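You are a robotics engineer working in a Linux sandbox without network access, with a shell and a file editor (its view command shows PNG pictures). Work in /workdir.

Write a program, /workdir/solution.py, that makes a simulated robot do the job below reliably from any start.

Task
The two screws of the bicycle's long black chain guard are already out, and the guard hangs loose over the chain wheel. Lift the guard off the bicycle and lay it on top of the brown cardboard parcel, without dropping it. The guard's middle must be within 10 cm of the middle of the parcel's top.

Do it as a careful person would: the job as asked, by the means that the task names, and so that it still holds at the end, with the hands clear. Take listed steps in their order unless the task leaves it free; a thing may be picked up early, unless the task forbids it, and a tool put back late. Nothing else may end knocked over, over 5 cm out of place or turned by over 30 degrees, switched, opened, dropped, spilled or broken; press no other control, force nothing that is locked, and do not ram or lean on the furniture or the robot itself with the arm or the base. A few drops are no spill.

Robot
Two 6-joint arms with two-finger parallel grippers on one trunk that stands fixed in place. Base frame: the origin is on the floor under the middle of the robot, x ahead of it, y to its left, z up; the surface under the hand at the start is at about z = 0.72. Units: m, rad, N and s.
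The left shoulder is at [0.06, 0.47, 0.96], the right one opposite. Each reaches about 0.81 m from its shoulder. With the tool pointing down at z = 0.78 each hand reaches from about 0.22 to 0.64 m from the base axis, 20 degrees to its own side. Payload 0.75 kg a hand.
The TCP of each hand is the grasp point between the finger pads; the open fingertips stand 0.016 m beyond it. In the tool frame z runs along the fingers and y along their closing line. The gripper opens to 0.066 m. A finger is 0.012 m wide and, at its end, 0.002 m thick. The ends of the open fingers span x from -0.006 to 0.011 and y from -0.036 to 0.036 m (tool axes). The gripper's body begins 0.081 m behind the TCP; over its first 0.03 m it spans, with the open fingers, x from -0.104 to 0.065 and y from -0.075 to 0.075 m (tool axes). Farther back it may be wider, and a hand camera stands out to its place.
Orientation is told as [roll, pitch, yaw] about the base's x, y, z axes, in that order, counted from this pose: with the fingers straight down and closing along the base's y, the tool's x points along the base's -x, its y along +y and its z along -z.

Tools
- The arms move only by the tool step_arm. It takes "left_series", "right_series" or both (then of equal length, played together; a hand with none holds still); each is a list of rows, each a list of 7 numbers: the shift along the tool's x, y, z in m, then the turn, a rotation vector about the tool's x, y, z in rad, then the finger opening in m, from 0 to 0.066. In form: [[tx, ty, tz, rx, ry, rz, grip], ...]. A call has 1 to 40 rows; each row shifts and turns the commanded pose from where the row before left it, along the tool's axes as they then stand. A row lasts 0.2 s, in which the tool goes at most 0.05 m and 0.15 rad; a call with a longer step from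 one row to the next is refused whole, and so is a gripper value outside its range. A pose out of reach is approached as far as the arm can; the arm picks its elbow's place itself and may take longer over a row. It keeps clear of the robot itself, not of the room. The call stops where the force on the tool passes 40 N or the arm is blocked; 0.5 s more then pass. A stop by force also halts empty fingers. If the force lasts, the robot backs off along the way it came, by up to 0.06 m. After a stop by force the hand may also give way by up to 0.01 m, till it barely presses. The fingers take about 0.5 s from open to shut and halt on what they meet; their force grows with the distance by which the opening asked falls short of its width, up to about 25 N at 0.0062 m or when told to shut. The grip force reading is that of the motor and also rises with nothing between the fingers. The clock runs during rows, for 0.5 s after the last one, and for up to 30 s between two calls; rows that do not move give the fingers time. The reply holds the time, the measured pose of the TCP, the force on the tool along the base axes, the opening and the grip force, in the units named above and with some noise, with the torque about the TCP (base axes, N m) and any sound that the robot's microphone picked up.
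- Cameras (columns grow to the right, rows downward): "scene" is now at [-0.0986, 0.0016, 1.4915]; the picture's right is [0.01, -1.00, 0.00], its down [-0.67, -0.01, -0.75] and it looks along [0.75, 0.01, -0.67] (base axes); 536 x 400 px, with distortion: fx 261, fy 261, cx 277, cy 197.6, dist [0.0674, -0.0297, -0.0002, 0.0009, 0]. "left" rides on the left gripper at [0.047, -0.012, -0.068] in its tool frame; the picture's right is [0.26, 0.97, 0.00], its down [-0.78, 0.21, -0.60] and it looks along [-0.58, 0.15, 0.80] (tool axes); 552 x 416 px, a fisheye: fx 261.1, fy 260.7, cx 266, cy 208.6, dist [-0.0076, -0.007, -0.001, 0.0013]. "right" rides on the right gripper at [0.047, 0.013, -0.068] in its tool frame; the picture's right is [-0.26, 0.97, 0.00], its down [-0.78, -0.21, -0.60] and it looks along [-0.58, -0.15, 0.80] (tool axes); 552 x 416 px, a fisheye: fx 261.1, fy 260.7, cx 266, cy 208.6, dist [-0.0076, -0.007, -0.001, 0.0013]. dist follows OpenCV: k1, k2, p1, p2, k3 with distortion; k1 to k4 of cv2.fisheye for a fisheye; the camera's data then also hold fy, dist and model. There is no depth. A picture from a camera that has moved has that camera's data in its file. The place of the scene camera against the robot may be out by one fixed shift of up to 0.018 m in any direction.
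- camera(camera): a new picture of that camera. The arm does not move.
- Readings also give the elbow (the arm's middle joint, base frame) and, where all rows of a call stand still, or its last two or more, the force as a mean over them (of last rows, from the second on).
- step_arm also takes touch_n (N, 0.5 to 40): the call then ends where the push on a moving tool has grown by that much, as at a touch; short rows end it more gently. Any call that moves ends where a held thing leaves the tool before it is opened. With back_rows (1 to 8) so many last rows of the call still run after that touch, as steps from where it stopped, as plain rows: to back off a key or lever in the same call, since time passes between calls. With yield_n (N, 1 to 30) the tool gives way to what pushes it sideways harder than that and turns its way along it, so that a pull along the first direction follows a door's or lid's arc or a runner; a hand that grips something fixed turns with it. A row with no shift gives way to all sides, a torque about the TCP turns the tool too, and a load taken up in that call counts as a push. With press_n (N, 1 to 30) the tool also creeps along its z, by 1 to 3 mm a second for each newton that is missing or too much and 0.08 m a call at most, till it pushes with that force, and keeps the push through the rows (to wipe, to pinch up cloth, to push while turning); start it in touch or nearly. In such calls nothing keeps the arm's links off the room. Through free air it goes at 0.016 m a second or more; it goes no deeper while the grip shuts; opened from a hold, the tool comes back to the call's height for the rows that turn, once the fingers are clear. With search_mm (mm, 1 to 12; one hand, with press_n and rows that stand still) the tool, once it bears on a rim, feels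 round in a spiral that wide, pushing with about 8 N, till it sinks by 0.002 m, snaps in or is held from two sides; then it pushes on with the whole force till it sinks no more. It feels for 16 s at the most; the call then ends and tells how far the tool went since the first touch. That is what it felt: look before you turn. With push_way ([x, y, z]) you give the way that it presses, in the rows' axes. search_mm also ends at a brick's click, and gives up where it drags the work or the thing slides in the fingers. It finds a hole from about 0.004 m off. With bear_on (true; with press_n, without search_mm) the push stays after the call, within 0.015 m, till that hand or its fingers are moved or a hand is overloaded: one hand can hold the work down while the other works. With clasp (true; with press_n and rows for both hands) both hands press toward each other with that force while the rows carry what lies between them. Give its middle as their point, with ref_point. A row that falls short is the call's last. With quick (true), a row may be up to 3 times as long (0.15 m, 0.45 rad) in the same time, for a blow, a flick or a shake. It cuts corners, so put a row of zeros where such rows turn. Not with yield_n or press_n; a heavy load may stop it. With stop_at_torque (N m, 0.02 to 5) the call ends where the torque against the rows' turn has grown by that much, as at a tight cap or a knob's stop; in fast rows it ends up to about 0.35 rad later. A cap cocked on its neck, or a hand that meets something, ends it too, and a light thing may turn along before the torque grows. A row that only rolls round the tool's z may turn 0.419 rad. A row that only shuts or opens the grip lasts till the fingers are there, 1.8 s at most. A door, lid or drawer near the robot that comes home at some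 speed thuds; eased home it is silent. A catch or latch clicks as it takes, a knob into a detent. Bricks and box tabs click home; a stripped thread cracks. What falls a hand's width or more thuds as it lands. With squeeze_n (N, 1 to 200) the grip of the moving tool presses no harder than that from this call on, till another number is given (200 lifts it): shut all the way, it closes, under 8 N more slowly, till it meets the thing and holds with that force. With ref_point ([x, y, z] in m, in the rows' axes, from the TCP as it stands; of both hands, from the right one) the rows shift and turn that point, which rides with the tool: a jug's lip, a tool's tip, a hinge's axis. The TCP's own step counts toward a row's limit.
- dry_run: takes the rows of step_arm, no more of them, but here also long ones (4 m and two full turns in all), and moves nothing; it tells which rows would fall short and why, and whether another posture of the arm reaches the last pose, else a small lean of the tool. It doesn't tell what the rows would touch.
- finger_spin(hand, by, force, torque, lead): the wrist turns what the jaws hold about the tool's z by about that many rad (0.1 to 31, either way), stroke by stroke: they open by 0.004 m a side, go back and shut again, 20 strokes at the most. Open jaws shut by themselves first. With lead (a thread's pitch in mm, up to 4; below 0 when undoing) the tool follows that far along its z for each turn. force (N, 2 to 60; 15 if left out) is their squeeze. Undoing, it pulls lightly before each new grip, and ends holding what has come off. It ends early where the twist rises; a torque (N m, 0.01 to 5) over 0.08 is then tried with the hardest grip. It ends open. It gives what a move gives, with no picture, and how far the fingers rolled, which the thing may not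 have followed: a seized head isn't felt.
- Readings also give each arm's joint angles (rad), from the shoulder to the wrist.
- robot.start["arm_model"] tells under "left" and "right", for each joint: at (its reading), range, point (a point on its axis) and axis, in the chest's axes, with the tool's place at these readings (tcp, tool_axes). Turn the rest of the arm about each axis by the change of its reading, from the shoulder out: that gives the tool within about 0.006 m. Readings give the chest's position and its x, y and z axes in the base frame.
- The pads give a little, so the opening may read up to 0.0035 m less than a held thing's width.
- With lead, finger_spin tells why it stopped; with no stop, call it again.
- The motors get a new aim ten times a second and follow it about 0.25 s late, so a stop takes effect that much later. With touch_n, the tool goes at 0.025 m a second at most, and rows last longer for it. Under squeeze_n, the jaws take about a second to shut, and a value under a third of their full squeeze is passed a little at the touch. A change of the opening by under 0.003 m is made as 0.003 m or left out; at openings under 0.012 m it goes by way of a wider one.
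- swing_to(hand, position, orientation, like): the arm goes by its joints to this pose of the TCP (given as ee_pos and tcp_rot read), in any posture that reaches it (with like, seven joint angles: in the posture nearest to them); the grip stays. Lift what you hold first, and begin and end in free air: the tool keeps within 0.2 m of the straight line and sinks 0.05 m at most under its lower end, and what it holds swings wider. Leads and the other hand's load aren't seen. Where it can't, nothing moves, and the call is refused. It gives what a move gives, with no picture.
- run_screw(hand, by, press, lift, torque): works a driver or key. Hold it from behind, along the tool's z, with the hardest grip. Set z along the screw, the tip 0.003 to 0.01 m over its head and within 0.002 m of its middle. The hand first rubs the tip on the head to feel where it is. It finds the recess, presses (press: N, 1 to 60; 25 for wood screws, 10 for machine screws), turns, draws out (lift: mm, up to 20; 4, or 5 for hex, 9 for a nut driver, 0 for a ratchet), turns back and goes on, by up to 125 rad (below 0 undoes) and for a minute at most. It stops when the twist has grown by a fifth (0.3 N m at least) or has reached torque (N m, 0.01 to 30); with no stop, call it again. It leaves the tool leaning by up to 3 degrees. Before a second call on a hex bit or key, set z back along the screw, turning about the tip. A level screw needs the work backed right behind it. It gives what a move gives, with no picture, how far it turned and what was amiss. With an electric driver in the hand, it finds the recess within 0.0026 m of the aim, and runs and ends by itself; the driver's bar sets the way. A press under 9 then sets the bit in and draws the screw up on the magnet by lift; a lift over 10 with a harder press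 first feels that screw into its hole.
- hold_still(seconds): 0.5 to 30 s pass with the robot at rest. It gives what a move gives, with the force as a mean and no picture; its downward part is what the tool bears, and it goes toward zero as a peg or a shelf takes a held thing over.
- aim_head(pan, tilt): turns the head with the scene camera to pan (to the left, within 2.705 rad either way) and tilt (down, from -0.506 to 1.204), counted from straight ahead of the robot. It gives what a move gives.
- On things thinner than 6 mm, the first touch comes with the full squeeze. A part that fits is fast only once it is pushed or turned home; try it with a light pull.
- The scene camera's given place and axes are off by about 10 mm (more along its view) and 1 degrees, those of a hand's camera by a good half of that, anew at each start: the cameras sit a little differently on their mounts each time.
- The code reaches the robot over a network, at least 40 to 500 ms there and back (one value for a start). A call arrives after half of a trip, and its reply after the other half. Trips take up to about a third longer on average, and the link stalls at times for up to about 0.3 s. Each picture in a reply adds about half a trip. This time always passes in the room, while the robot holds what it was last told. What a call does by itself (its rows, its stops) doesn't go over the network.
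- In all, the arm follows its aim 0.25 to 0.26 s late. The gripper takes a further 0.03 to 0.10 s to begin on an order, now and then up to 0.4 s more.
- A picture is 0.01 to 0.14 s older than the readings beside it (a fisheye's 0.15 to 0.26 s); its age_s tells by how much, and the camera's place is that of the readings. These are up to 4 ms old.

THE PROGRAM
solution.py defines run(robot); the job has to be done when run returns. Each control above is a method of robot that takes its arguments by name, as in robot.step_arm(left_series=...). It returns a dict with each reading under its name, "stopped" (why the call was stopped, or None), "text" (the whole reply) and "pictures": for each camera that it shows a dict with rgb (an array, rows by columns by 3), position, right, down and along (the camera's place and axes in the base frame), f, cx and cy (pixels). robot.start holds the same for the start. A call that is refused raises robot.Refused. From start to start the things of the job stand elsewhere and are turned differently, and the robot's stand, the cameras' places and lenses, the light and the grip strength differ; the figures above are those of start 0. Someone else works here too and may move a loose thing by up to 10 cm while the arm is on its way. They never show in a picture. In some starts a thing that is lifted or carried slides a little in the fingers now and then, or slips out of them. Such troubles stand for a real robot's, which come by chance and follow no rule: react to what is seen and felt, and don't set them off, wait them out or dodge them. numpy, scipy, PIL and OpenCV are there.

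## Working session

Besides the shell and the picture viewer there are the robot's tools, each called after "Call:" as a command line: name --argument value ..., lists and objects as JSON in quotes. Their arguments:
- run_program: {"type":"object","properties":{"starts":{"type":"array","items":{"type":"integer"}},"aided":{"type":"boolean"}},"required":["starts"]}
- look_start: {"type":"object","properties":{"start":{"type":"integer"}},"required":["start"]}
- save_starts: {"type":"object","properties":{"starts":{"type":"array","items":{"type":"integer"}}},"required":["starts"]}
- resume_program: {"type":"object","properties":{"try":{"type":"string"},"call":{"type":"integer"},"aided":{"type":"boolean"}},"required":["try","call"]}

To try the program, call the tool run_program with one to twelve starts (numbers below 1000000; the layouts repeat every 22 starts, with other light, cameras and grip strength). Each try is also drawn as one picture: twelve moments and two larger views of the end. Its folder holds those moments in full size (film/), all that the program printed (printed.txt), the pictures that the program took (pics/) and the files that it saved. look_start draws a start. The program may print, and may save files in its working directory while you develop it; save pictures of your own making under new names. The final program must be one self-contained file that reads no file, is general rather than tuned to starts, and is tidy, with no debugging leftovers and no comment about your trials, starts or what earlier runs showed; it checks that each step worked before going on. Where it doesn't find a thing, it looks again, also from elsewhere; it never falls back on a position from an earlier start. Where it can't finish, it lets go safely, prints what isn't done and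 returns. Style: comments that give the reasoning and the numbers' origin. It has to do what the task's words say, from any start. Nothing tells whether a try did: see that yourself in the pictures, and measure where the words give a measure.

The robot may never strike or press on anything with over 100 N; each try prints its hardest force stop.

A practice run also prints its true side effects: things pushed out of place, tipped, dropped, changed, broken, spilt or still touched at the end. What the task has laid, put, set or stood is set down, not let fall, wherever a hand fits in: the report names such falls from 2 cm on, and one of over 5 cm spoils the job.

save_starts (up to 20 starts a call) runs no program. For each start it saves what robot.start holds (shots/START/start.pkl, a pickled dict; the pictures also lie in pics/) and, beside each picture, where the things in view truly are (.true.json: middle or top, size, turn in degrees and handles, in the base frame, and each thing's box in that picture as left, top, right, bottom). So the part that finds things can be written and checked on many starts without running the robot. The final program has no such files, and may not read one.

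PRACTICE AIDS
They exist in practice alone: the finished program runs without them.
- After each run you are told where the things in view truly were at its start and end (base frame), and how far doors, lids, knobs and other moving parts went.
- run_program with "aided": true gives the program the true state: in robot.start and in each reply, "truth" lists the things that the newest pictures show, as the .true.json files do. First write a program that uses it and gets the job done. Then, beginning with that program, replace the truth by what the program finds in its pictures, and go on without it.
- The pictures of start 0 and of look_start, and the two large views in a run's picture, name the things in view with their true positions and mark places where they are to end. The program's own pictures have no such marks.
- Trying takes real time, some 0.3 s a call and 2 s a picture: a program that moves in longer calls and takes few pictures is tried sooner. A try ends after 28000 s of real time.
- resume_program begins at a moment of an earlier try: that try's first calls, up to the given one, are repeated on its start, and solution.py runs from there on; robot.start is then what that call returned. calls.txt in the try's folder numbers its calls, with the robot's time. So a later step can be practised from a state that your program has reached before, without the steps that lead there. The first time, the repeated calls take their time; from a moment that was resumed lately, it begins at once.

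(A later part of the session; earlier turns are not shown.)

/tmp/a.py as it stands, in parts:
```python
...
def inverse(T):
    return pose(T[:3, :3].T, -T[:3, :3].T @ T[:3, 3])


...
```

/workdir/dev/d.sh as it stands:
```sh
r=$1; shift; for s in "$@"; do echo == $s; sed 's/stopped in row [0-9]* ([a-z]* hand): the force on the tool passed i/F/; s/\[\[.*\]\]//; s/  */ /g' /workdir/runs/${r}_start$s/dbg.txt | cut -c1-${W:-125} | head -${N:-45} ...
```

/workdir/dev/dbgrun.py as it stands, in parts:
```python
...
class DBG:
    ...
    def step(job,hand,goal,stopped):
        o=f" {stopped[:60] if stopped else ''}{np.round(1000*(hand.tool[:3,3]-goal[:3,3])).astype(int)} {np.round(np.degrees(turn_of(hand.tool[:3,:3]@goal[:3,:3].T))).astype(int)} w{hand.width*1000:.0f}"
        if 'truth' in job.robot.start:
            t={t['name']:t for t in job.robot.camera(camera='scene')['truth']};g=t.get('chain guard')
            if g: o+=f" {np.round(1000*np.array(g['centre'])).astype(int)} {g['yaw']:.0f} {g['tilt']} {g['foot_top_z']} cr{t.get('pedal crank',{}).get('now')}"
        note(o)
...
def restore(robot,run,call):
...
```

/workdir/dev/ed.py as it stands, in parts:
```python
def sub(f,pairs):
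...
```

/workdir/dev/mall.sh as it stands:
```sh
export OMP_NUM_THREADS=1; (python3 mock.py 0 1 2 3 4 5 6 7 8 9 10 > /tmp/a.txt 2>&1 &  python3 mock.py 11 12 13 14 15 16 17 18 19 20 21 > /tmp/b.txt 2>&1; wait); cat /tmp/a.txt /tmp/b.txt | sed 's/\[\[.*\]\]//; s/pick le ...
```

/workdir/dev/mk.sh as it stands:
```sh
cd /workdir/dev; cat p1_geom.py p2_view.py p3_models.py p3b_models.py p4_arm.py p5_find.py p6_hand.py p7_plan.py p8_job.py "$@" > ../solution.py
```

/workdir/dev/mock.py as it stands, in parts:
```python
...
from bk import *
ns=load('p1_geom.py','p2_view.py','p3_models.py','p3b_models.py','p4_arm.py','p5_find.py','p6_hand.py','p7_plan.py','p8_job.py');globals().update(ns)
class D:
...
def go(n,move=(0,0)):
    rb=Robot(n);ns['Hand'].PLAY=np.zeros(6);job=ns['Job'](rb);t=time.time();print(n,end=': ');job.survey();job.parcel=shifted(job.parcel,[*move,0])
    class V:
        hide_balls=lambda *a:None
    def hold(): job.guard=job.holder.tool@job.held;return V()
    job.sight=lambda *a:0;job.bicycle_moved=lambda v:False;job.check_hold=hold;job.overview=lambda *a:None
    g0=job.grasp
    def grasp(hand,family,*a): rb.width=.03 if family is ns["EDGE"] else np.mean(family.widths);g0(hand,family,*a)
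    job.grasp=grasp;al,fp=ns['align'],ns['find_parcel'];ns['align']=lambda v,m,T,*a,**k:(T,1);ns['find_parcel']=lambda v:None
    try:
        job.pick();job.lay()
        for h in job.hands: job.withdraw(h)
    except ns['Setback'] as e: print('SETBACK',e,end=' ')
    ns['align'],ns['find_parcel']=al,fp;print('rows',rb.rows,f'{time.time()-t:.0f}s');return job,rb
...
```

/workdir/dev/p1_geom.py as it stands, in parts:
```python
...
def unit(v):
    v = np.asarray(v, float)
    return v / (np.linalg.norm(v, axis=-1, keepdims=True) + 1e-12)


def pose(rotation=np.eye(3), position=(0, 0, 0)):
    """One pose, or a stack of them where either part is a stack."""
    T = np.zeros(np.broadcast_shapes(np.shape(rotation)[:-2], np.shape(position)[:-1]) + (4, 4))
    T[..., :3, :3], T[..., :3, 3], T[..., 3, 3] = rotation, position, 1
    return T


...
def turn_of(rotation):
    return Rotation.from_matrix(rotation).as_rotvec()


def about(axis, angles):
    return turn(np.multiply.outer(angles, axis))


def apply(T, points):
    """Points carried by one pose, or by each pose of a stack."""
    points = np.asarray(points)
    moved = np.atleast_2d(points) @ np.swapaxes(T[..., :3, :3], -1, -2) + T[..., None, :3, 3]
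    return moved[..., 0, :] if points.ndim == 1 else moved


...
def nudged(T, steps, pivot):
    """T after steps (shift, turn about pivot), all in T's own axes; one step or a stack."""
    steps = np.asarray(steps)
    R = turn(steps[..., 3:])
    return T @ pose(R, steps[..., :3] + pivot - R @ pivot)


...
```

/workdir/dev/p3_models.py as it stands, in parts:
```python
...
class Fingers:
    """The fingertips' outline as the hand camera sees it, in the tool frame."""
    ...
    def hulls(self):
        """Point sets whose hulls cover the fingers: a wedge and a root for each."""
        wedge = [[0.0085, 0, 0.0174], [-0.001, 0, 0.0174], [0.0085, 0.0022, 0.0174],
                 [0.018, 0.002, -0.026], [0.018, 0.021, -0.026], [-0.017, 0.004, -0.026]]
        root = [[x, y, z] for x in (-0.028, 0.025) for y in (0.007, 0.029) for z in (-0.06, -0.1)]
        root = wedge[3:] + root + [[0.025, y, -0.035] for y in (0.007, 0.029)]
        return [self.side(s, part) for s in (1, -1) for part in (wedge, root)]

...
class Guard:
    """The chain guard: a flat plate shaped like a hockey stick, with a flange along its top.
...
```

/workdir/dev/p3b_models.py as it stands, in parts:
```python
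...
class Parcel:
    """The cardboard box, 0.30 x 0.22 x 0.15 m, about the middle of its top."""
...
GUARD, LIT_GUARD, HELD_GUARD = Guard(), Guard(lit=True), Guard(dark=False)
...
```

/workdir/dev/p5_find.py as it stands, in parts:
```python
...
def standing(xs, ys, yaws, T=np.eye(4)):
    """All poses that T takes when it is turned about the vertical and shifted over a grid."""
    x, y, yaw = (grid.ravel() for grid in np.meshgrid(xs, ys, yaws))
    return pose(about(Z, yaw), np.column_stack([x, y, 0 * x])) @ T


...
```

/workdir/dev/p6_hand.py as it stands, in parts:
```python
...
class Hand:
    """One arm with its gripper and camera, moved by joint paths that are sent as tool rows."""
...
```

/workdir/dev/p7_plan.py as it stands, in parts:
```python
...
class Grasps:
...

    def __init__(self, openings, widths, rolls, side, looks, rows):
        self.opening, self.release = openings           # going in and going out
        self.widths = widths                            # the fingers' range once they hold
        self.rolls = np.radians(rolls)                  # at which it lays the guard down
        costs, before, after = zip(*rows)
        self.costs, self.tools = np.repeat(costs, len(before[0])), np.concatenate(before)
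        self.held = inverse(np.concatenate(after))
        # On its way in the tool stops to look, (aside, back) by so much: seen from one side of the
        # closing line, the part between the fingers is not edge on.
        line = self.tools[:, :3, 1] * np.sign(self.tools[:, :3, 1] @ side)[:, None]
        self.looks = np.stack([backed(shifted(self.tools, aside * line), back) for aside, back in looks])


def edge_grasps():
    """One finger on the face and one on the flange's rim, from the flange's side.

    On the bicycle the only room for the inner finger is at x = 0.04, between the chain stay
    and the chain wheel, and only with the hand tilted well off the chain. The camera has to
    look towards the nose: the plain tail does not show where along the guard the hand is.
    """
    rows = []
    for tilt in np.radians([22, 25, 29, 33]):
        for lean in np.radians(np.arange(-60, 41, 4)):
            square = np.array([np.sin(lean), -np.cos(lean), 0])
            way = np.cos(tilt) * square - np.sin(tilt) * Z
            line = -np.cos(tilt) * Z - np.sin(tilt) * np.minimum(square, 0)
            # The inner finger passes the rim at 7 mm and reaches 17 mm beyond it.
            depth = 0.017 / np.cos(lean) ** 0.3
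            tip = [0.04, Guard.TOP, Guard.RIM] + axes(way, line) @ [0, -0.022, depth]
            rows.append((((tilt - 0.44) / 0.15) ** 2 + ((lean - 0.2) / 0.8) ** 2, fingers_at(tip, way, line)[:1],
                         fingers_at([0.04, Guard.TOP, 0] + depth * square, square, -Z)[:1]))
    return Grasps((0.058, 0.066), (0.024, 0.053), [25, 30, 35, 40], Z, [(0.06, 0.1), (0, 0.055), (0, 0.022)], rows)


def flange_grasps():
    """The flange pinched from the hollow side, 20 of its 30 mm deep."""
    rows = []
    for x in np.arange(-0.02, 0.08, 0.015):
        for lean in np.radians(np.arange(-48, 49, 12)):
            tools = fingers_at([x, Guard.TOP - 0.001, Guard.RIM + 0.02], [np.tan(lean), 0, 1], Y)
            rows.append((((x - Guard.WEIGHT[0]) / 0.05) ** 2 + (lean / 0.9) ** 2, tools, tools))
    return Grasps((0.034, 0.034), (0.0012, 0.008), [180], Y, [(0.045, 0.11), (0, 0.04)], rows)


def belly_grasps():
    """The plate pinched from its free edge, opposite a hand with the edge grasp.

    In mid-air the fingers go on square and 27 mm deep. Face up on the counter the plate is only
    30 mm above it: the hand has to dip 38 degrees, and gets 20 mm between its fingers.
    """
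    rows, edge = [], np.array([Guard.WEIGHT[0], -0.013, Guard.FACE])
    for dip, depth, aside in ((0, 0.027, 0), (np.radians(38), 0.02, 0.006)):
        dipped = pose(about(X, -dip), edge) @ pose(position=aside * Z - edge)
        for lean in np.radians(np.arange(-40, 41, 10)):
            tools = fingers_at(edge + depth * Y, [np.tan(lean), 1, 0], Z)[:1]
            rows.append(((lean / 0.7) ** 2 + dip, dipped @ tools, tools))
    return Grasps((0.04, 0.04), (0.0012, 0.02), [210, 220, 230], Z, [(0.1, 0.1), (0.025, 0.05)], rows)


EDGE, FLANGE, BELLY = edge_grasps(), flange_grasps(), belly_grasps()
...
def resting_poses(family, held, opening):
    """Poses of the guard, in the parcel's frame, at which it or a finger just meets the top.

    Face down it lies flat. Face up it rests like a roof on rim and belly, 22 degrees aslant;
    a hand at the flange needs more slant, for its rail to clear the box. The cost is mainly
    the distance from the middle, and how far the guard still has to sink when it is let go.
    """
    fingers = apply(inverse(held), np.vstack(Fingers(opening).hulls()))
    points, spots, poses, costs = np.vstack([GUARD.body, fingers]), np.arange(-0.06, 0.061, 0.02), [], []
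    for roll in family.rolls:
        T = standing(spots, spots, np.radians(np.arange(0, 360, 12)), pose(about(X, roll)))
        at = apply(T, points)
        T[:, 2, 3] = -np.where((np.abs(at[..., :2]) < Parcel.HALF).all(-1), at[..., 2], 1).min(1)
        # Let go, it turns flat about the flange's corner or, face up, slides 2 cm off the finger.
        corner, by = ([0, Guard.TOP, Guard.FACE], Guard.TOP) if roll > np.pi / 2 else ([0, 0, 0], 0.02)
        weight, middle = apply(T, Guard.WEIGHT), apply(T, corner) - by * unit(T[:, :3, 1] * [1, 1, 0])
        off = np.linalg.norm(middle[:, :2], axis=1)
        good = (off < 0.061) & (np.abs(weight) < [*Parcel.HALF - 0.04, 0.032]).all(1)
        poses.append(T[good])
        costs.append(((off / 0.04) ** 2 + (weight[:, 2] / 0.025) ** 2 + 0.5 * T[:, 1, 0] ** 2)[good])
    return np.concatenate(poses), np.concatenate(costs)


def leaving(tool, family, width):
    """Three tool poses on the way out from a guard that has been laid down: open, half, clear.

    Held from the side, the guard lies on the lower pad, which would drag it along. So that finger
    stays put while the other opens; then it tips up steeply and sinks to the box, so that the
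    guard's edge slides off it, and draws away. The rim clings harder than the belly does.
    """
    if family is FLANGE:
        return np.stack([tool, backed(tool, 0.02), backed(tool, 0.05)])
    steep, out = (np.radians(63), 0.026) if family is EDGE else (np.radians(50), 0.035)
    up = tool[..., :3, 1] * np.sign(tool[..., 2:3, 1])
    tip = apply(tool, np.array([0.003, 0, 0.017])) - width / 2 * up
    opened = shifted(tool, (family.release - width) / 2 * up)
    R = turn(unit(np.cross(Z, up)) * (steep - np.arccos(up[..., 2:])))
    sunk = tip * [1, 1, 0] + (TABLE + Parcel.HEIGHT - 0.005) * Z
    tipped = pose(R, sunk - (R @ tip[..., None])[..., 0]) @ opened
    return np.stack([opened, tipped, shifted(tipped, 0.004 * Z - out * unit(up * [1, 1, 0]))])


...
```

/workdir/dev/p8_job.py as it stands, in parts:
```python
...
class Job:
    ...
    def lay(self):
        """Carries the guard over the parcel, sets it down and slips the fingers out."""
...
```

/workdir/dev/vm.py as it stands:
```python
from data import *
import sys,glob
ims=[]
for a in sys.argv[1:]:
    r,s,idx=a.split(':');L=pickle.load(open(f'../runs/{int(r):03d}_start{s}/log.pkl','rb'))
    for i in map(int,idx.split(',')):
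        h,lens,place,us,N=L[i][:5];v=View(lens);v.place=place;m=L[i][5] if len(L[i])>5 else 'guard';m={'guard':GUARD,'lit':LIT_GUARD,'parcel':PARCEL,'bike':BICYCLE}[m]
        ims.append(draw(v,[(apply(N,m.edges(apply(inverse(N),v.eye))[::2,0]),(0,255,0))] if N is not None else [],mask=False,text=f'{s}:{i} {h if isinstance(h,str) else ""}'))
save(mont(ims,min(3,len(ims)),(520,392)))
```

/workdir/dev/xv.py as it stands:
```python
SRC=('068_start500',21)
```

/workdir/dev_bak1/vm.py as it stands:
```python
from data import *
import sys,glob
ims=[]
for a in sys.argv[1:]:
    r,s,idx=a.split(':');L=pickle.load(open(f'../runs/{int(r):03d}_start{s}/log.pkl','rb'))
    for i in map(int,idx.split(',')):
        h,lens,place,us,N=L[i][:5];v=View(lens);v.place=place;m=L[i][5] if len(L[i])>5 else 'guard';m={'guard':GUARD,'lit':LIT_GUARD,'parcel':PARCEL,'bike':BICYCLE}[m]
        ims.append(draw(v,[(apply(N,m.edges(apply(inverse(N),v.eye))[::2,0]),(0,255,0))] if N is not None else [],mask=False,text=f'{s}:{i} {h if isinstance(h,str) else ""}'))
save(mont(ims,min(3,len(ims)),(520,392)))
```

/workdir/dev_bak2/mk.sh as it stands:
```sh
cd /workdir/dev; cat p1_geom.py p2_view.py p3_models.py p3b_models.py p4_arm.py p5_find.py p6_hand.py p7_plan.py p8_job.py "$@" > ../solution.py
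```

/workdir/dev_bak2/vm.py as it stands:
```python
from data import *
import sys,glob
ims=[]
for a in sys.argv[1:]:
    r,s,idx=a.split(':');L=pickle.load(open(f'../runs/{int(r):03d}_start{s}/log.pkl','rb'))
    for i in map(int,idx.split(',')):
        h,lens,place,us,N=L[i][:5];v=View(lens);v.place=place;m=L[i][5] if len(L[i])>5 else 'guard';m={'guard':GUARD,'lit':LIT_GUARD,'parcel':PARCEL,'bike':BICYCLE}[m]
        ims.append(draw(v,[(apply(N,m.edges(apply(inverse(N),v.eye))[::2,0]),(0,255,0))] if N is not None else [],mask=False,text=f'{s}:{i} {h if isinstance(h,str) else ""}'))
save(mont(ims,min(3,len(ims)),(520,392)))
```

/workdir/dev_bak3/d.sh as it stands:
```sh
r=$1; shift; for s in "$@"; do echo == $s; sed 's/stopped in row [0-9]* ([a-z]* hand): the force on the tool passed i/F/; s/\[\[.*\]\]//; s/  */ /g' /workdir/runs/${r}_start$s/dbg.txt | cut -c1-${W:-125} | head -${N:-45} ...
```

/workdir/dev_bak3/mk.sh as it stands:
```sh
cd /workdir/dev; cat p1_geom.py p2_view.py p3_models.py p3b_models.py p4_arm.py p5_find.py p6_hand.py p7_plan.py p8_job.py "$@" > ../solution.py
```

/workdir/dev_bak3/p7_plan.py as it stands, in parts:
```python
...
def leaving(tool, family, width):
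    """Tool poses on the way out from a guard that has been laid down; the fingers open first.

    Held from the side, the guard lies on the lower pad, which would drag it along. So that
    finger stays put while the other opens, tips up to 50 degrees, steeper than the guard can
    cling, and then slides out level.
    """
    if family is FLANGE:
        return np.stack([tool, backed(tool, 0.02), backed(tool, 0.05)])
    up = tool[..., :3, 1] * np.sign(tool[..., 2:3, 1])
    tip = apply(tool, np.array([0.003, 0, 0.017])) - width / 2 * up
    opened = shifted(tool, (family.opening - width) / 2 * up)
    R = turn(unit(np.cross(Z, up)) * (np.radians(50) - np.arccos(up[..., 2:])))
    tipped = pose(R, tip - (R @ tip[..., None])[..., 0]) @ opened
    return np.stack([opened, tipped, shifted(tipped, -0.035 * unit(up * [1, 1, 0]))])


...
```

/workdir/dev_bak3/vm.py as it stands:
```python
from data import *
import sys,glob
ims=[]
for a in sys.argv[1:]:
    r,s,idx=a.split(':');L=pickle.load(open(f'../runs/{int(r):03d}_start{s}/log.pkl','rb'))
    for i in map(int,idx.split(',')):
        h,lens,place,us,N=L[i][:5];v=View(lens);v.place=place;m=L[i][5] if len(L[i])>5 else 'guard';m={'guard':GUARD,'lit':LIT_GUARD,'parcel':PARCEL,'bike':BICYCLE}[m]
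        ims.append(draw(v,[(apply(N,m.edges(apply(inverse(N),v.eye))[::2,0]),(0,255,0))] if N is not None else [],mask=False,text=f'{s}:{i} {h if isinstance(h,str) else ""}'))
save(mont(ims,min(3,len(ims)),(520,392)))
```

```bash
cd /workdir/dev; cp -r /workdir/dev /workdir/dev_bak4; python - <<'E'
from ed import sub
sub('p7_plan.py',[('''    def __init__(self, openings, widths, rolls, side, looks, rows):
        self.opening, self.release = openings           # going in and going out
        self.widths = widths                            # the fingers' range once they hold
        self.rolls = np.radians(rolls)                  # at which it lays the guard down
''','''    def __init__(self, openings, widths, hinge, slants, side, looks, rows):
        self.opening, self.release = openings           # going in and going out
        self.widths = widths                            # the fingers' range once they hold
        # The guard is laid face down, at one of these slants on the edge that is away from the
        # hand. That edge, its hinge when let go, is the line y = hinge[0] - hinge[1] * x.
        self.hinge = np.array([0, hinge[0], Guard.FACE])
        self.rests = pose(about(X, np.radians(180 + np.array(slants))) @ about(Z, hinge[1]))
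'''),
('''(0.024, 0.053), [25, 30, 35, 40], Z, [(0.06, 0.1), (0, 0.055), (0, 0.022)], rows)''','''(0.024, 0.053), (-0.0064, 0.148), [-25, -32, -39, -46],
                  Z, [(0.06, 0.1), (0, 0.055), (0, 0.022)], rows)'''),
('''(0.0012, 0.008), [180], Y,''','''(0.0012, 0.008), (Guard.TOP, 0), [0], Y,'''),
('''(0.0012, 0.02), [210, 220, 230], Z,''','''(0.0012, 0.02), (Guard.TOP, 0), [30, 40, 50], Z,'''),
(('''    Face down it lies flat. Face up''','''    return np.concatenate(poses), np.concatenate(costs)'''),
'''    It goes face down: face up it would perch on its rim, with the nose hanging below the top.
    The cost is mainly the distance from the middle, and how far the guard still has to sink.
    """
    fingers = apply(inverse(held), np.vstack(Fingers(opening).hulls()))
    spots = np.arange(-0.06, 0.061, 0.02)
    T = np.concatenate([standing(spots, spots, np.radians(np.arange(0, 360, 12)), rest) for rest in family.rests])
    at = apply(T, np.vstack([GUARD.body, fingers]))
    T[:, 2, 3] = -np.where((np.abs(at[..., :2]) < Parcel.HALF).all(-1), at[..., 2], 1).min(1)
    weight = apply(T, Guard.WEIGHT)
    middle = apply(T, family.hinge) - family.hinge[1] * unit(T[:, :3, 1] * [1, 1, 0])
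    off = np.linalg.norm(middle[:, :2], axis=1)
    good = (off < 0.061) & (np.abs(weight) < [*Parcel.HALF - 0.04, 0.032]).all(1)
    return T[good], ((off / 0.04) ** 2 + (weight[:, 2] / 0.025) ** 2 + 0.5 * T[:, 1, 0] ** 2)[good]'''),
('''    stays put while the other opens; then it tips up steeply and sinks to the box, so that the
    guard's edge slides off it, and draws away. The rim clings harder than the belly does.
''','''    stays put while the other opens; then it tips up to 50 degrees and sinks to the box, so that
    the guard's edge slides down it as it draws away.
'''),
('''    steep, out = (np.radians(63), 0.026) if family is EDGE else (np.radians(50), 0.035)
''',''),
('''(steep - np.arccos''','''(np.radians(50) - np.arccos'''),
('''0.004 * Z - out * unit''','''0.004 * Z - 0.035 * unit'''),
])
E
cat ed.py; sed -n '/^def resting_poses/,/^def rate_places/p' p7_plan.py; grep -n "def standing" -A8 p*.py
```

```text
def sub(f,pairs):
    s=open(f).read()
    for a,b in pairs:
        if isinstance(a,tuple):
            i=s.index(a[0]);j=s.index(a[1],i) if a[1] else len(s);s=s[:i]+b+s[j:]
        else:
            assert a in s,(f,a);s=s.replace(a,b)
    open(f,'w').write(s)
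def resting_poses(family, held, opening):
    """Poses of the guard, in the parcel's frame, at which it or a finger just meets the top.

    It goes face down: face up it would perch on its rim, with the nose hanging below the top.
    The cost is mainly the distance from the middle, and how far the guard still has to sink.
    """
    fingers = apply(inverse(held), np.vstack(Fingers(opening).hulls()))
    spots = np.arange(-0.06, 0.061, 0.02)
    T = np.concatenate([standing(spots, spots, np.radians(np.arange(0, 360, 12)), rest) for rest in family.rests])
    at = apply(T, np.vstack([GUARD.body, fingers]))
    T[:, 2, 3] = -np.where((np.abs(at[..., :2]) < Parcel.HALF).all(-1), at[..., 2], 1).min(1)
    weight = apply(T, Guard.WEIGHT)
    middle = apply(T, family.hinge) - family.hinge[1] * unit(T[:, :3, 1] * [1, 1, 0])
    off = np.linalg.norm(middle[:, :2], axis=1)
    good = (off < 0.061) & (np.abs(weight) < [*Parcel.HALF - 0.04, 0.032]).all(1)
    return T[good], ((off / 0.04) ** 2 + (weight[:, 2] / 0.025) ** 2 + 0.5 * T[:, 1, 0] ** 2)[good]    return np.concatenate(poses), np.concatenate(costs)


def leaving(tool, family, width):
    """Three tool poses on the way out from a guard that has been laid down: open, half, clear.

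    Held from the side, the guard lies on the lower pad, which would drag it along. So that finger
    stays put while the other opens; then it tips up to 50 degrees and sinks to the box, so that
    the guard's edge slides down it as it draws away.
    """
    if family is FLANGE:
        return np.stack([tool, backed(tool, 0.02), backed(tool, 0.05)])
    up = tool[..., :3, 1] * np.sign(tool[..., 2:3, 1])
    tip = apply(tool, np.array([0.003, 0, 0.017])) - width / 2 * up
    opened = shifted(tool, (family.release - width) / 2 * up)
    R = turn(unit(np.cross(Z, up)) * (np.radians(50) - np.arccos(up[..., 2:])))
    sunk = tip * [1, 1, 0] + (TABLE + Parcel.HEIGHT - 0.005) * Z
    tipped = pose(R, sunk - (R @ tip[..., None])[..., 0]) @ opened
    return np.stack([opened, tipped, shifted(tipped, 0.004 * Z - 0.035 * unit(up * [1, 1, 0]))])


def rate_places(arm, room, parcel, family, held, opening):
p5_find.py:5:def standing(xs, ys, yaws, T=np.eye(4)):
p5_find.py-6-    """All poses that T takes when it is turned about the vertical and shifted over a grid."""
p5_find.py-7-    x, y, yaw = (grid.ravel() for grid in np.meshgrid(xs, ys, yaws))
p5_find.py-8-    return pose(about(Z, yaw), np.column_stack([x, y, 0 * x])) @ T
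p5_find.py-9-
p5_find.py-10-
p5_find.py-11-def upright(T, height):
p5_find.py-12-    """T set level at this height."""
p5_find.py-13-    return pose(turn(np.arctan2(T[1, 0], T[0, 0]) * Z), [*T[:2, 3], height])
```

```bash
cd /workdir/dev; sed -i 's/\[good\]    return np.concatenate(poses), np.concatenate(costs)/[good]/' p7_plan.py; python - <<'E'
from ed import sub
sub('mock.py',[("""    job.sight=lambda *a:0;""","""    job.close_view=lambda h:None;job.sight=lambda *a:0;"""),("ns['align']=lambda v,m,T,*a,**k:(T,1)","ns['align']=lambda v,m,T,*a,**k:(T,0)")])
E
sh mall.sh
```

```text
0: L E 41 [1.6 1.7 1.7 1.9 2.1 2.3] | shut 0.03 | cost 2.3 | c2.3 off0 roll148 | c1.9 off0 roll148 | gap 0.032 | rows 207 19s
1: L E 45 [2.8 3.3 3.9] | shut 0.03 | cost inf | meet 2.4 3  | shut 0.0106 | cost 1.8 | c1.8 off40 roll130 | c1.5 off40 roll130 | gap 0.027 | rows 317 28s
2: L E 41 [1.9 2.3 2.1 2.2 2.1 2.4 2.4] | shut 0.03 | cost 3.1 | c3.1 off20 roll141 | c2.8 off20 roll141 | gap 0.028 | rows 211 20s
3: L E 75 [4.8 4.9 5.4 5.5] | shut 0.03 | cost 4.8 | meet 2.5 3  | shut 0.0106 | cost 1.7 | c1.7 off20 roll130 | c1.4 off20 roll130 | gap 0.027 | rows 329 24s
4: L E 44 [3.1 3.2 3.8 4.  3.8 4.1] | shut 0.03 | cost 5.6 | meet 2.2 4  | shut 0.0106 | cost 2.2 | c2.2 off40 roll130 | c2.0 off45 roll130 | gap 0.026 | rows 319 30s
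5: SETBACK no hand can get at the guard rows 0 3s
6: L E 43 [1.8 1.9 1.9 2.1 2.2 2.2] | shut 0.03 | cost 2.6 | c2.6 off0 roll141 | c2.5 off0 roll141 | gap 0.028 | rows 211 18s
7: L E 25 [6.3 6.9 8.1] | shut 0.03 | cost inf | meet 2.8 6  | shut 0.0106 | cost 5.2 | c5.2 off28 roll140 | c4.8 off28 roll140 | gap 0.019 | rows 435 33s
8: R F 76 [11.2  3.2  3.6  4.   3.5  3.3] | shut 0.0046 | cost 3.5 | c3.5 off28 roll180 | c2.9 off28 roll180 | gap 0.017 | rows 183 23s
9: L E 74 [3.7 3.8 4.2 4.2 5. ] | shut 0.03 | cost 4.4 | meet 2.3 3  | shut 0.0106 | cost 1.7 | c1.7 off28 roll130 | c1.5 off28 roll130 | gap 0.027 | rows 335 27s
10: L E 44 [1.8 1.8 1.8 1.9 2.  2.5 2.4] | shut 0.03 | cost 2.7 | c2.7 off20 roll141 | c2.6 off20 roll141 | gap 0.028 | rows 216 19s
11: L E 42 [2.4 2.6 2.7 2.9 3.7 3.7] | shut 0.03 | cost 4.4 | meet 1.9 5  | shut 0.0106 | cost 1.6 | c1.6 off40 roll130 | c1.3 off40 roll130 | gap 0.026 | rows 327 32s
12: L E 45 [3.2 3.4 4.  4.6 4.6] | shut 0.03 | cost 7.6 | meet 2.4 3  | shut 0.0106 | cost 3.0 | c3.0 off0 roll130 | c2.5 off0 roll130 | gap 0.027 | rows 318 29s
13: L E 47 [2.6 2.2 2.6 2.4 2.7] | shut 0.03 | cost 3.2 | c3.2 off0 roll141 | c3.3 off20 roll141 | gap 0.029 | rows 210 20s
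14: L E 44 [3.2 3.6 4.2 4.4 5. ] | shut 0.03 | cost 5.3 | meet 2.3 3  | shut 0.0106 | cost 2.6 | c2.6 off0 roll130 | c2.1 off0 roll130 | gap 0.027 | rows 321 31s
15: L E 43 [2.8 2.9 2.6 2.6 3.3 2.6 2.7 3.8 3.8] | shut 0.03 | cost 3.6 | c3.6 off20 roll155 | c2.7 off20 roll155 | gap 0.036 | rows 215 24s
16: L E 41 [1.5 1.6 1.8 2.  2.2 2.  2.4] | shut 0.03 | cost 2.1 | c2.1 off0 roll148 | c1.5 off0 roll148 | gap 0.032 | rows 199 20s
17: L E 48 [3.1 3.2 3.3 3.5 4.1] | shut 0.03 | cost inf | meet 2.1 4  | shut 0.0106 | cost 1.9 | c1.9 off40 roll130 | c1.7 off40 roll130 | gap 0.026 | rows 325 25s
18: L E 44 [2.3 2.5 2.9 3.1] | shut 0.03 | cost inf | meet 2.1 4  | shut 0.0106 | cost 1.4 | c1.4 off20 roll140 | c0.9 off20 roll140 | gap 0.018 | rows 351 25s
19: L E 45 [3.1 3.6 3.8 4. ] | shut 0.03 | cost inf | meet 2.1 3  | shut 0.0106 | cost 1.5 | c1.5 off20 roll140 | c1.0 off20 roll140 | gap 0.019 | rows 329 29s
20: L E 47 [3.3 3.3 3.3 3.8 4.2 4.7] | shut 0.03 | cost 4.6 | meet 2.3 3  | shut 0.0106 | cost 1.7 | c1.7 off28 roll130 | c1.4 off45 roll130 | gap 0.027 | rows 331 28s
21: L E 40 [1.5 1.5 1.6 1.8 1.7 2. ] | shut 0.03 | cost 2.0 | c2.0 off0 roll155 | c1.3 off0 roll155 | gap 0.036 | rows 206 23s
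```

```bash
cd /workdir/dev; sh mk.sh dbgrun.py
```

```text
(no output)
```

Call:
run_program --starts '[528,530,543,544]'

```text
start 528: the program ran to its end; ended at 109 s after 54 calls; force stops 0; side effects: none; picture: runs/073_start528/film.png
truly, at the start (base frame, m): chain guard middle [0.605, 0.323, 1.022], turned -92.0 degrees; parcel middle [0.441, -0.056, 0.795], turned 61.0 degrees; rear guard bracket middle [0.599, 0.437, 1.11], turned to 0.0 degrees (shut 0.0, open 0.0); right pedal middle [0.512, 0.332, 0.942], turned to 0.0 degrees (shut 0.0, open 360.0); front wheel middle [0.622, -0.421, 1.063], turned to -0.6 degrees (shut 0.0, open 360.0); rear sprocket middle [0.615, 0.697, 1.112], turned to -2.3 degrees (shut 0.0, open 360.0); rear brake stirrup middle [0.659, 0.342, 1.053], slid to -0.0 (shut 0.0, open 0.004); rear wheel middle [0.662, 0.697, 1.112], turned to 0.0 degrees (shut 0.0, open 360.0); flat screwdriver middle [0.406, -0.474, 0.731], turned -30.0 degrees
truly, at the end (base frame, m): chain guard middle [0.424, -0.066, 0.885], turned -106.0 degrees; parcel middle [0.441, -0.056, 0.795], turned 61.0 degrees; rear guard bracket middle [0.599, 0.437, 1.11], turned to -0.0 degrees (shut 0.0, open 0.0); front wheel middle [0.622, -0.421, 1.062], turned to -0.6 degrees (shut 0.0, open 360.0); right pedal middle [0.512, 0.331, 0.941], turned to 0.0 degrees (shut 0.0, open 360.0); rear brake stirrup middle [0.659, 0.342, 1.053], slid to -0.0 (shut 0.0, open 0.004); flat screwdriver middle [0.406, -0.474, 0.731], turned -30.0 degrees; rear wheel middle [0.662, 0.697, 1.112], turned to 0.0 degrees (shut 0.0, open 360.0)
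truly, parts that move: rear guard bracket turns from 0 (shut) to 0 (open) degrees: 0 at the start, 0 to 0 on the way, -0 at the end; right pedal turns from 0 (shut) to 360 (open) degrees: 0 at the start, 0 to 0 on the way, 0 at the end; front wheel turns from 0 (shut) to 360 (open) degrees: -0.6 at the start, -0.6 to -0.6 on the way, -0.6 at the end; rear sprocket turns from 0 (shut) to 360 (open) degrees: -2.3 at the start, -2.3 to -2.3 on the way, -2.3 at the end; rear brake stirrup slides from 0 (shut) to 4 (open) mm: -0 at the start, -0 to -0 on the way, -0 at the end; rear wheel turns from 0 (shut) to 360 (open) degrees: 0 at the start, 0 to 0 on the way, 0 at the end; pedal crank turns from 0 (shut) to 360 (open) degrees: -1 at the start, -1.5 to -1 on the way, -1.5 at the end; bicycle stand turns from 0 (shut) to 72 (open) degrees: -0 at the start, -0 to -0 on the way, -0 at the end
The guard lies on the parcel.

start 530: the program ran to its end; ended at 123 s after 52 calls; force stops 0; side effects: none; picture: runs/073_start530/film.png
truly, at the start (base frame, m): chain guard middle [0.555, 0.273, 1.022], turned -92.0 degrees; parcel middle [0.486, -0.033, 0.795], turned 112.0 degrees; rear guard bracket middle [0.549, 0.387, 1.11], turned to 0.0 degrees (shut 0.0, open 0.0); front wheel middle [0.572, -0.471, 1.063], turned to -0.6 degrees (shut 0.0, open 360.0); rear sprocket middle [0.565, 0.647, 1.112], turned to -2.3 degrees (shut 0.0, open 360.0); right pedal middle [0.462, 0.282, 0.942], turned to 0.0 degrees (shut 0.0, open 360.0); rear wheel middle [0.612, 0.647, 1.112], turned to 0.0 degrees (shut 0.0, open 360.0); rear brake stirrup middle [0.609, 0.292, 1.053], slid to -0.0 (shut 0.0, open 0.004); front brake stirrup middle [0.589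, -0.298, 1.407], slid to -0.0 (shut 0.0, open 0.004); flat screwdriver middle [0.356, -0.524, 0.731], turned -30.0 degrees; bicycle middle [0.612, 0.374, 1.34], turned -90.0 degrees; bicycle stand middle [0.611, 0.63, 0.887], turned to -0.0 degrees (shut 0.0, open 72.0)
truly, at the end (base frame, m): chain guard middle [0.5, -0.079, 0.885], turned -157.0 degrees; parcel middle [0.486, -0.033, 0.795], turned 112.0 degrees; rear guard bracket middle [0.55, 0.387, 1.11], turned to -0.0 degrees (shut 0.0, open 0.0); front wheel middle [0.572, -0.471, 1.063], turned to -0.6 degrees (shut 0.0, open 360.0); rear sprocket middle [0.565, 0.647, 1.113], turned to -3.4 degrees (shut 0.0, open 360.0); right pedal middle [0.462, 0.281, 0.941], turned to 0.0 degrees (shut 0.0, open 360.0); rear wheel middle [0.612, 0.647, 1.112], turned to 0.0 degrees (shut 0.0, open 360.0); rear brake stirrup middle [0.609, 0.292, 1.053], slid to -0.0 (shut 0.0, open 0.004); spray bottle trigger middle [0.43, -0.783, 0.945], turned to -0.0 degrees (shut 0.0, open 20.0); front brake stirrup middle [0.589, -0.298, 1.407], slid to -0.0 (shut 0.0, open 0.004); flat screwdriver middle [0.356, -0.524, 0.731], turned -30.0 degrees; bicycle middle [0.612, 0.374, 1.34], turned -90.0 degrees
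truly, parts that move: rear guard bracket turns from 0 (shut) to 0 (open) degrees: 0 at the start, 0 to 0 on the way, -0 at the end; front wheel turns from 0 (shut) to 360 (open) degrees: -0.6 at the start, -0.6 to -0.6 on the way, -0.6 at the end; rear sprocket turns from 0 (shut) to 360 (open) degrees: -2.3 at the start, -3.5 to -2.3 on the way, -3.4 at the end; right pedal turns from 0 (shut) to 360 (open) degrees: 0 at the start, 0 to 0 on the way, 0 at the end; rear wheel turns from 0 (shut) to 360 (open) degrees: 0 at the start, 0 to 0 on the way, 0 at the end; rear brake stirrup slides from 0 (shut) to 4 (open) mm: -0 at the start, -0 to -0 on the way, -0 at the end; front brake stirrup slides from 0 (shut) to 4 (open) mm: -0 at the start, -0 to -0 on the way, -0 at the end; bicycle stand turns from 0 (shut) to 72 (open) degrees: -0 at the start, -0 to -0 on the way, -0 at the end
The guard lies on the parcel.

start 543: the program ran to its end; ended at 109 s after 54 calls; force stops 0; side effects: none; picture: runs/073_start543/film.png
truly, at the start (base frame, m): chain guard middle [0.555, 0.273, 1.022], turned -92.0 degrees; parcel middle [0.485, 0.047, 0.795], turned -37.0 degrees; rear guard bracket middle [0.549, 0.387, 1.11], turned to 0.0 degrees (shut 0.0, open 0.0); front wheel middle [0.572, -0.471, 1.063], turned to -0.6 degrees (shut 0.0, open 360.0); rear sprocket middle [0.565, 0.647, 1.112], turned to -2.3 degrees (shut 0.0, open 360.0); right pedal middle [0.462, 0.282, 0.942], turned to 0.0 degrees (shut 0.0, open 360.0); rear wheel middle [0.612, 0.647, 1.112], turned to 0.0 degrees (shut 0.0, open 360.0); rear brake stirrup middle [0.609, 0.292, 1.053], slid to -0.0 (shut 0.0, open 0.004); front brake stirrup middle [0.589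, -0.298, 1.407], slid to -0.0 (shut 0.0, open 0.004); flat screwdriver middle [0.356, -0.524, 0.731], turned -30.0 degrees; bicycle middle [0.612, 0.374, 1.34], turned -90.0 degrees; bicycle stand middle [0.611, 0.63, 0.887], turned to -0.0 degrees (shut 0.0, open 72.0); rear guard screw middle [0.35, -0.35, 0.727], turned -90.0 degrees; pedal crank middle [0.599, 0.147, 1.058], turned to -1.0 degrees (shut 0.0, open 360.0)
truly, at the end (base frame, m): chain guard middle [0.465, 0.063, 0.885], turned -69.0 degrees; parcel middle [0.485, 0.047, 0.795], turned -37.0 degrees; rear guard bracket middle [0.549, 0.387, 1.11], turned to -0.0 degrees (shut 0.0, open 0.0); front wheel middle [0.572, -0.471, 1.063], turned to -0.6 degrees (shut 0.0, open 360.0); rear sprocket middle [0.565, 0.647, 1.112], turned to -3.6 degrees (shut 0.0, open 360.0); right pedal middle [0.462, 0.281, 0.941], turned to 0.0 degrees (shut 0.0, open 360.0); rear wheel middle [0.612, 0.647, 1.112], turned to 0.0 degrees (shut 0.0, open 360.0); rear brake stirrup middle [0.609, 0.292, 1.053], slid to -0.0 (shut 0.0, open 0.004); spray bottle trigger middle [0.43, -0.783, 0.945], turned to -0.0 degrees (shut 0.0, open 20.0); front brake stirrup middle [0.589, -0.298, 1.407], slid to -0.0 (shut 0.0, open 0.004); flat screwdriver middle [0.356, -0.524, 0.731], turned -30.0 degrees; front guard screw middle [0.35, -0.4, 0.727], turned -90.0 degrees; bicycle middle [0.612, 0.374, 1.34], turned -90.0 degrees; rear guard screw middle [0.35, -0.35, 0.727], turned -90.0 degrees
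truly, parts that move: rear guard bracket turns from 0 (shut) to 0 (open) degrees: 0 at the start, 0 to 0 on the way, -0 at the end; front wheel turns from 0 (shut) to 360 (open) degrees: -0.6 at the start, -0.6 to -0.6 on the way, -0.6 at the end; rear sprocket turns from 0 (shut) to 360 (open) degrees: -2.3 at the start, -3.7 to -2.3 on the way, -3.6 at the end; right pedal turns from 0 (shut) to 360 (open) degrees: 0 at the start, 0 to 0 on the way, 0 at the end; rear wheel turns from 0 (shut) to 360 (open) degrees: 0 at the start, 0 to 0 on the way, 0 at the end; rear brake stirrup slides from 0 (shut) to 4 (open) mm: -0 at the start, -0 to -0 on the way, -0 at the end; front brake stirrup slides from 0 (shut) to 4 (open) mm: -0 at the start, -0 to -0 on the way, -0 at the end; bicycle stand turns from 0 (shut) to 72 (open) degrees: -0 at the start, -0 to -0 on the way, -0 at the end
The guard lies on the parcel.

start 544: the program ran to its end; ended at 109 s after 55 calls; force stops 0; side effects: none; picture: runs/073_start544/film.png
truly, at the start (base frame, m): chain guard middle [0.555, 0.273, 1.022], turned -92.0 degrees; parcel middle [0.385, 0.05, 0.795], turned -116.0 degrees; rear guard bracket middle [0.549, 0.387, 1.11], turned to 0.0 degrees (shut 0.0, open 0.0); front wheel middle [0.572, -0.471, 1.063], turned to -0.6 degrees (shut 0.0, open 360.0); rear sprocket middle [0.565, 0.647, 1.112], turned to -2.3 degrees (shut 0.0, open 360.0); right pedal middle [0.462, 0.282, 0.942], turned to 0.0 degrees (shut 0.0, open 360.0); rear wheel middle [0.612, 0.647, 1.112], turned to 0.0 degrees (shut 0.0, open 360.0); rear brake stirrup middle [0.609, 0.292, 1.053], slid to -0.0 (shut 0.0, open 0.004); front brake stirrup middle [0.589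, -0.298, 1.407], slid to -0.0 (shut 0.0, open 0.004); flat screwdriver middle [0.356, -0.524, 0.731], turned -30.0 degrees; bicycle middle [0.612, 0.374, 1.34], turned -90.0 degrees; bicycle stand middle [0.611, 0.63, 0.887], turned to -0.0 degrees (shut 0.0, open 72.0)
truly, at the end (base frame, m): chain guard middle [0.396, 0.059, 0.885], turned -86.0 degrees; parcel middle [0.385, 0.05, 0.795], turned -116.0 degrees; rear guard bracket middle [0.55, 0.387, 1.11], turned to -0.0 degrees (shut 0.0, open 0.0); front wheel middle [0.572, -0.471, 1.063], turned to -0.6 degrees (shut 0.0, open 360.0); rear sprocket middle [0.565, 0.647, 1.113], turned to -3.7 degrees (shut 0.0, open 360.0); right pedal middle [0.462, 0.281, 0.941], turned to 0.0 degrees (shut 0.0, open 360.0); rear wheel middle [0.612, 0.647, 1.112], turned to 0.0 degrees (shut 0.0, open 360.0); rear brake stirrup middle [0.609, 0.292, 1.053], slid to -0.0 (shut 0.0, open 0.004); front brake stirrup middle [0.589, -0.298, 1.407], slid to -0.0 (shut 0.0, open 0.004); flat screwdriver middle [0.356, -0.524, 0.731], turned -30.0 degrees; bicycle middle [0.612, 0.374, 1.34], turned -90.0 degrees; front guard screw middle [0.35, -0.4, 0.727], turned -90.0 degrees; rear guard screw middle [0.35, -0.35, 0.727], turned -90.0 degrees
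truly, parts that move: rear guard bracket turns from 0 (shut) to 0 (open) degrees: 0 at the start, 0 to 0 on the way, -0 at the end; front wheel turns from 0 (shut) to 360 (open) degrees: -0.6 at the start, -0.6 to -0.6 on the way, -0.6 at the end; rear sprocket turns from 0 (shut) to 360 (open) degrees: -2.3 at the start, -3.7 to -2.3 on the way, -3.7 at the end; right pedal turns from 0 (shut) to 360 (open) degrees: 0 at the start, 0 to 0 on the way, 0 at the end; rear wheel turns from 0 (shut) to 360 (open) degrees: 0 at the start, 0 to 0 on the way, 0 at the end; rear brake stirrup slides from 0 (shut) to 4 (open) mm: -0 at the start, -0 to -0 on the way, -0 at the end; front brake stirrup slides from 0 (shut) to 4 (open) mm: -0 at the start, -0 to -0 on the way, -0 at the end; bicycle stand turns from 0 (shut) to 72 (open) degrees: -0 at the start, -0 to -0 on the way, -0 at the end
The guard lies on the parcel.
```

```bash
cd /workdir/dev; for s in 528 530 543 544; do N=60 W=100 sh d.sh 073 $s | sed -n '/lay/,$p' | tr '\n' '|' ; echo; done; cat > x4.py <<'E'
def run(robot):
    j,_=restore(robot,*SRC)
    f=Hand.slide
    def slide(self,goal,pace):
        if j.holder: return f(self,goal,pace)
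        T=self.tool;st=inverse(T)@goal
        for k in (.33,.66,1):
            g=nudged(T,k*np.r_[st[:3,3],turn_of(st[:3,:3])],np.zeros(3));s=f(self,g,pace)
            if k<1: DBG.step(j,self,g,s or '   ')
        return s
    Hand.slide=slide
    j.lay()
E
echo "SRC=('073_start530',$(grep -m1 lay ../runs/073_start530/dbg.txt | tr -dc 0-9))" > xv.py; cat xv.py; sh mk.sh dbgrun.py x4.py xv.py
```

```text
#31 lay|[5] hold 0.72 46,59,1 z3,-100,-1|[6] parcel 1.00 [ 0.417 -0.068 0.87 ] tilt0|cost 2.3|place c2.3 at[ 0 0 18] roll148 yaw-175|[7] parcel 1.00 [ 0.418 -0.068 0.87 ] tilt0|[8] hold 0.85 48,59,1 z4,-100,1|place c1.7 at[ 0 0 18] roll148 yaw-175| [0 0 3] [ 0 -1 0] w30| [1 0 7] [-1 0 0] w66| [3 1 2] [0 0 0] w66|[9] left 0.45 44,66,1|gap 0.015| [0 0 0] [0 0 0] w66|[10] survey [396 -77 895] [417 -68] s1.74 z-1.00 cr221|
#30 lay|[5] hold 0.74 45,59,0 z-5,-100,2|[6] parcel 1.00 [ 0.482 -0.028 0.87 ] tilt0|cost 3.1|place c3.1 at[-20 0 18] roll141 yaw89|[7] parcel 1.00 [ 0.481 -0.028 0.87 ] tilt0|[8] hold 0.82 47,60,1 z-4,-100,-2|place c3.3 at[-40 0 18] roll141 yaw89| [ 0 0 -2] [-1 0 0] w31| [ 0 -1 4] [-1 0 -1] w66| [-3 -2 2] [0 0 0] w66|[9] left 0.60 47,45,8|gap 0.011| [0 0 0] [0 0 0] w66|[10] survey [493 -77 885] [482 -30] s1.67 z-1.00 cr221|
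#32 lay|[5] hold 0.88 45,58,0 z10,-99,2|[6] parcel 1.00 [0.488 0.048 0.87 ] tilt0|cost 3.4|place c3.4 at[20 0 18] roll155 yaw148|[7] parcel 1.00 [0.48 0.049 0.87 ] tilt0|[8] hold 0.78 46,58,0 z10,-100,2|place c2.4 at[20 0 18] roll155 yaw148| [ 2 -2 7] [ 0 -1 0] w30| [ 2 0 10] [ 0 -1 0] w66| [ 3 0 11] [-1 -1 0] w66|[9] left 0.41 42,43,3|gap 0.025| [0 0 0] [0 0 0] w66|[10] survey [458 68 891] [486 48] s1.70 z-0.99 cr218|
#33 lay|[5] hold 0.79 44,63,0 z-3,-100,-2|[6] parcel 1.00 [0.387 0.05 0.87 ] tilt0|cost 2.0|place c2.0 at[ 0 0 18] roll155 yaw-152|[7] parcel 0.00 [0.387 0.05 0.87 ] tilt0|[8] hold 0.88 45,65,1 z-4,-100,-6|place c1.4 at[ 0 0 18] roll148 yaw-151| [ 1 -2 1] [ 0 -1 0] w31| [ 1 0 10] [-1 -1 0] w66| [2 0 6] [ 0 -1 0] w66|[9] left 0.38 38,40,-9|gap 0.032| [0 0 0] [0 0 0] w66|[10] survey [394 59 894] [386 50] s1.69 z-1.00 cr218|
SRC=('073_start530',30)
```

Call:
resume_program --try "runs/073_start530" --call 30 --aided true

```text
start 530: the program ran to its end; ended at 125 s after 39 calls; force stops 0; side effects: none; picture: runs/074_start530/film.png
truly, at the start (base frame, m): chain guard middle [0.555, 0.273, 1.022], turned -92.0 degrees; parcel middle [0.486, -0.033, 0.795], turned 112.0 degrees; rear guard bracket middle [0.549, 0.387, 1.11], turned to 0.0 degrees (shut 0.0, open 0.0); front wheel middle [0.572, -0.471, 1.063], turned to -0.6 degrees (shut 0.0, open 360.0); rear sprocket middle [0.565, 0.647, 1.112], turned to -2.3 degrees (shut 0.0, open 360.0); right pedal middle [0.462, 0.282, 0.942], turned to 0.0 degrees (shut 0.0, open 360.0); rear wheel middle [0.612, 0.647, 1.112], turned to 0.0 degrees (shut 0.0, open 360.0); rear brake stirrup middle [0.609, 0.292, 1.053], slid to -0.0 (shut 0.0, open 0.004); front brake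 stirrup middle [0.589, -0.298, 1.407], slid to -0.0 (shut 0.0, open 0.004); flat screwdriver middle [0.356, -0.524, 0.731], turned -30.0 degrees; bicycle middle [0.612, 0.374, 1.34], turned -90.0 degrees; bicycle stand middle [0.611, 0.63, 0.887], turned to -0.0 degrees (shut 0.0, open 72.0)
truly, at the end (base frame, m): chain guard middle [0.503, -0.081, 0.885], turned -158.0 degrees; parcel middle [0.486, -0.033, 0.795], turned 112.0 degrees; front guard bracket middle [0.558, 0.05, 1.087], turned to 0.0 degrees (shut 0.0, open 0.0); pedal crank middle [0.599, 0.147, 1.058], turned to -1.4 degrees (shut 0.0, open 360.0); front wheel middle [0.572, -0.471, 1.063], turned to -0.6 degrees (shut 0.0, open 360.0); right pedal middle [0.462, 0.281, 0.941], turned to 0.0 degrees (shut 0.0, open 360.0); long brake rod middle [0.589, -0.035, 1.269], slid to -0.0 (shut -0.001, open 0.005); rear brake stirrup middle [0.609, 0.292, 1.053], slid to -0.0 (shut 0.0, open 0.004); left pedal middle [0.761, 0.013, 1.175], turned to 0.0 degrees (shut 0.0, open 360.0); spray bottle trigger middle [0.43, -0.783, 0.945], turned to -0.0 degrees (shut 0.0, open 20.0); front brake stirrup middle [0.589, -0.298, 1.407], slid to -0.0 (shut 0.0, open 0.004); flat screwdriver middle [0.356, -0.524, 0.731], turned -30.0 degrees; rear guard bracket middle [0.55, 0.387, 1.11], turned to -0.0 degrees (shut 0.0, open 0.0)
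truly, parts that move: rear guard bracket turns from 0 (shut) to 0 (open) degrees: 0 at the start, 0 to 0 on the way, -0 at the end; front wheel turns from 0 (shut) to 360 (open) degrees: -0.6 at the start, -0.6 to -0.6 on the way, -0.6 at the end; rear sprocket turns from 0 (shut) to 360 (open) degrees: -2.3 at the start, -3.5 to -2.3 on the way, -3.4 at the end; right pedal turns from 0 (shut) to 360 (open) degrees: 0 at the start, 0 to 0 on the way, 0 at the end; rear wheel turns from 0 (shut) to 360 (open) degrees: 0 at the start, 0 to 0 on the way, 0 at the end; rear brake stirrup slides from 0 (shut) to 4 (open) mm: -0 at the start, -0 to -0 on the way, -0 at the end; front brake stirrup slides from 0 (shut) to 4 (open) mm: -0 at the start, -0 to -0 on the way, -0 at the end; bicycle stand turns from 0 (shut) to 72 (open) degrees: -0 at the start, -0 to -0 on the way, -0 at the end
```

```bash
cd /workdir/dev; N=60 W=100 sh d.sh 074 530 | sed 's/cr.*//' | tail -17
```

```text
[2] parcel 1.00 [ 0.483 -0.029 0.87 ] tilt0
[3] hold 0.82 47,60,1 z-4,-100,-2
place c3.2 at[-40 0 18] roll141 yaw89
 [1 0 0] [0 0 0] w31 [493 -70 891] -162 140 [0.833, 0.95] 
 [-1 0 0] [0 0 0] w66 [492 -70 889] -162 151 [0.834, 0.944] 
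 [0 0 0] [0 0 0] w66 [494 -73 889] -163 146 [0.829, 0.949] 
 [-1 -1 1] [0 0 0] w66 [498 -77 889] -160 155 [0.838, 0.939] 
 [1 0 3] [-1 0 0] w66 [503 -81 885] -158 180 [0.87, 0.901] 
 [1 0 4] [0 0 0] w66 [503 -81 885] -158 180 [0.87, 0.901] 
 [-1 -2 -1] [0 0 0] w66 [503 -81 885] -158 180 [0.87, 0.901] 
 [-1 0 -2] [0 0 0] w66 [503 -81 885] -158 180 [0.87, 0.901] 
 [2 1 1] [0 0 1] w66 [503 -81 885] -158 180 [0.87, 0.901] 
[4] left 0.57 39,44,8
gap 0.012
 [-2 1 -1] [1 1 0] w66 [503 -81 885] -158 180 [0.87, 0.901] 
 [0 0 0] [0 0 0] w66 [503 -81 885] -158 180 [0.87, 0.901] 
 [0 0 0] [0 0 0] w66 [503 -81 885] -158 180 [0.87, 0.901] 
```

```bash
cd /workdir/dev; python vm.py 72:503:8,9,11,15,16,17
```

```text
(no output)
```

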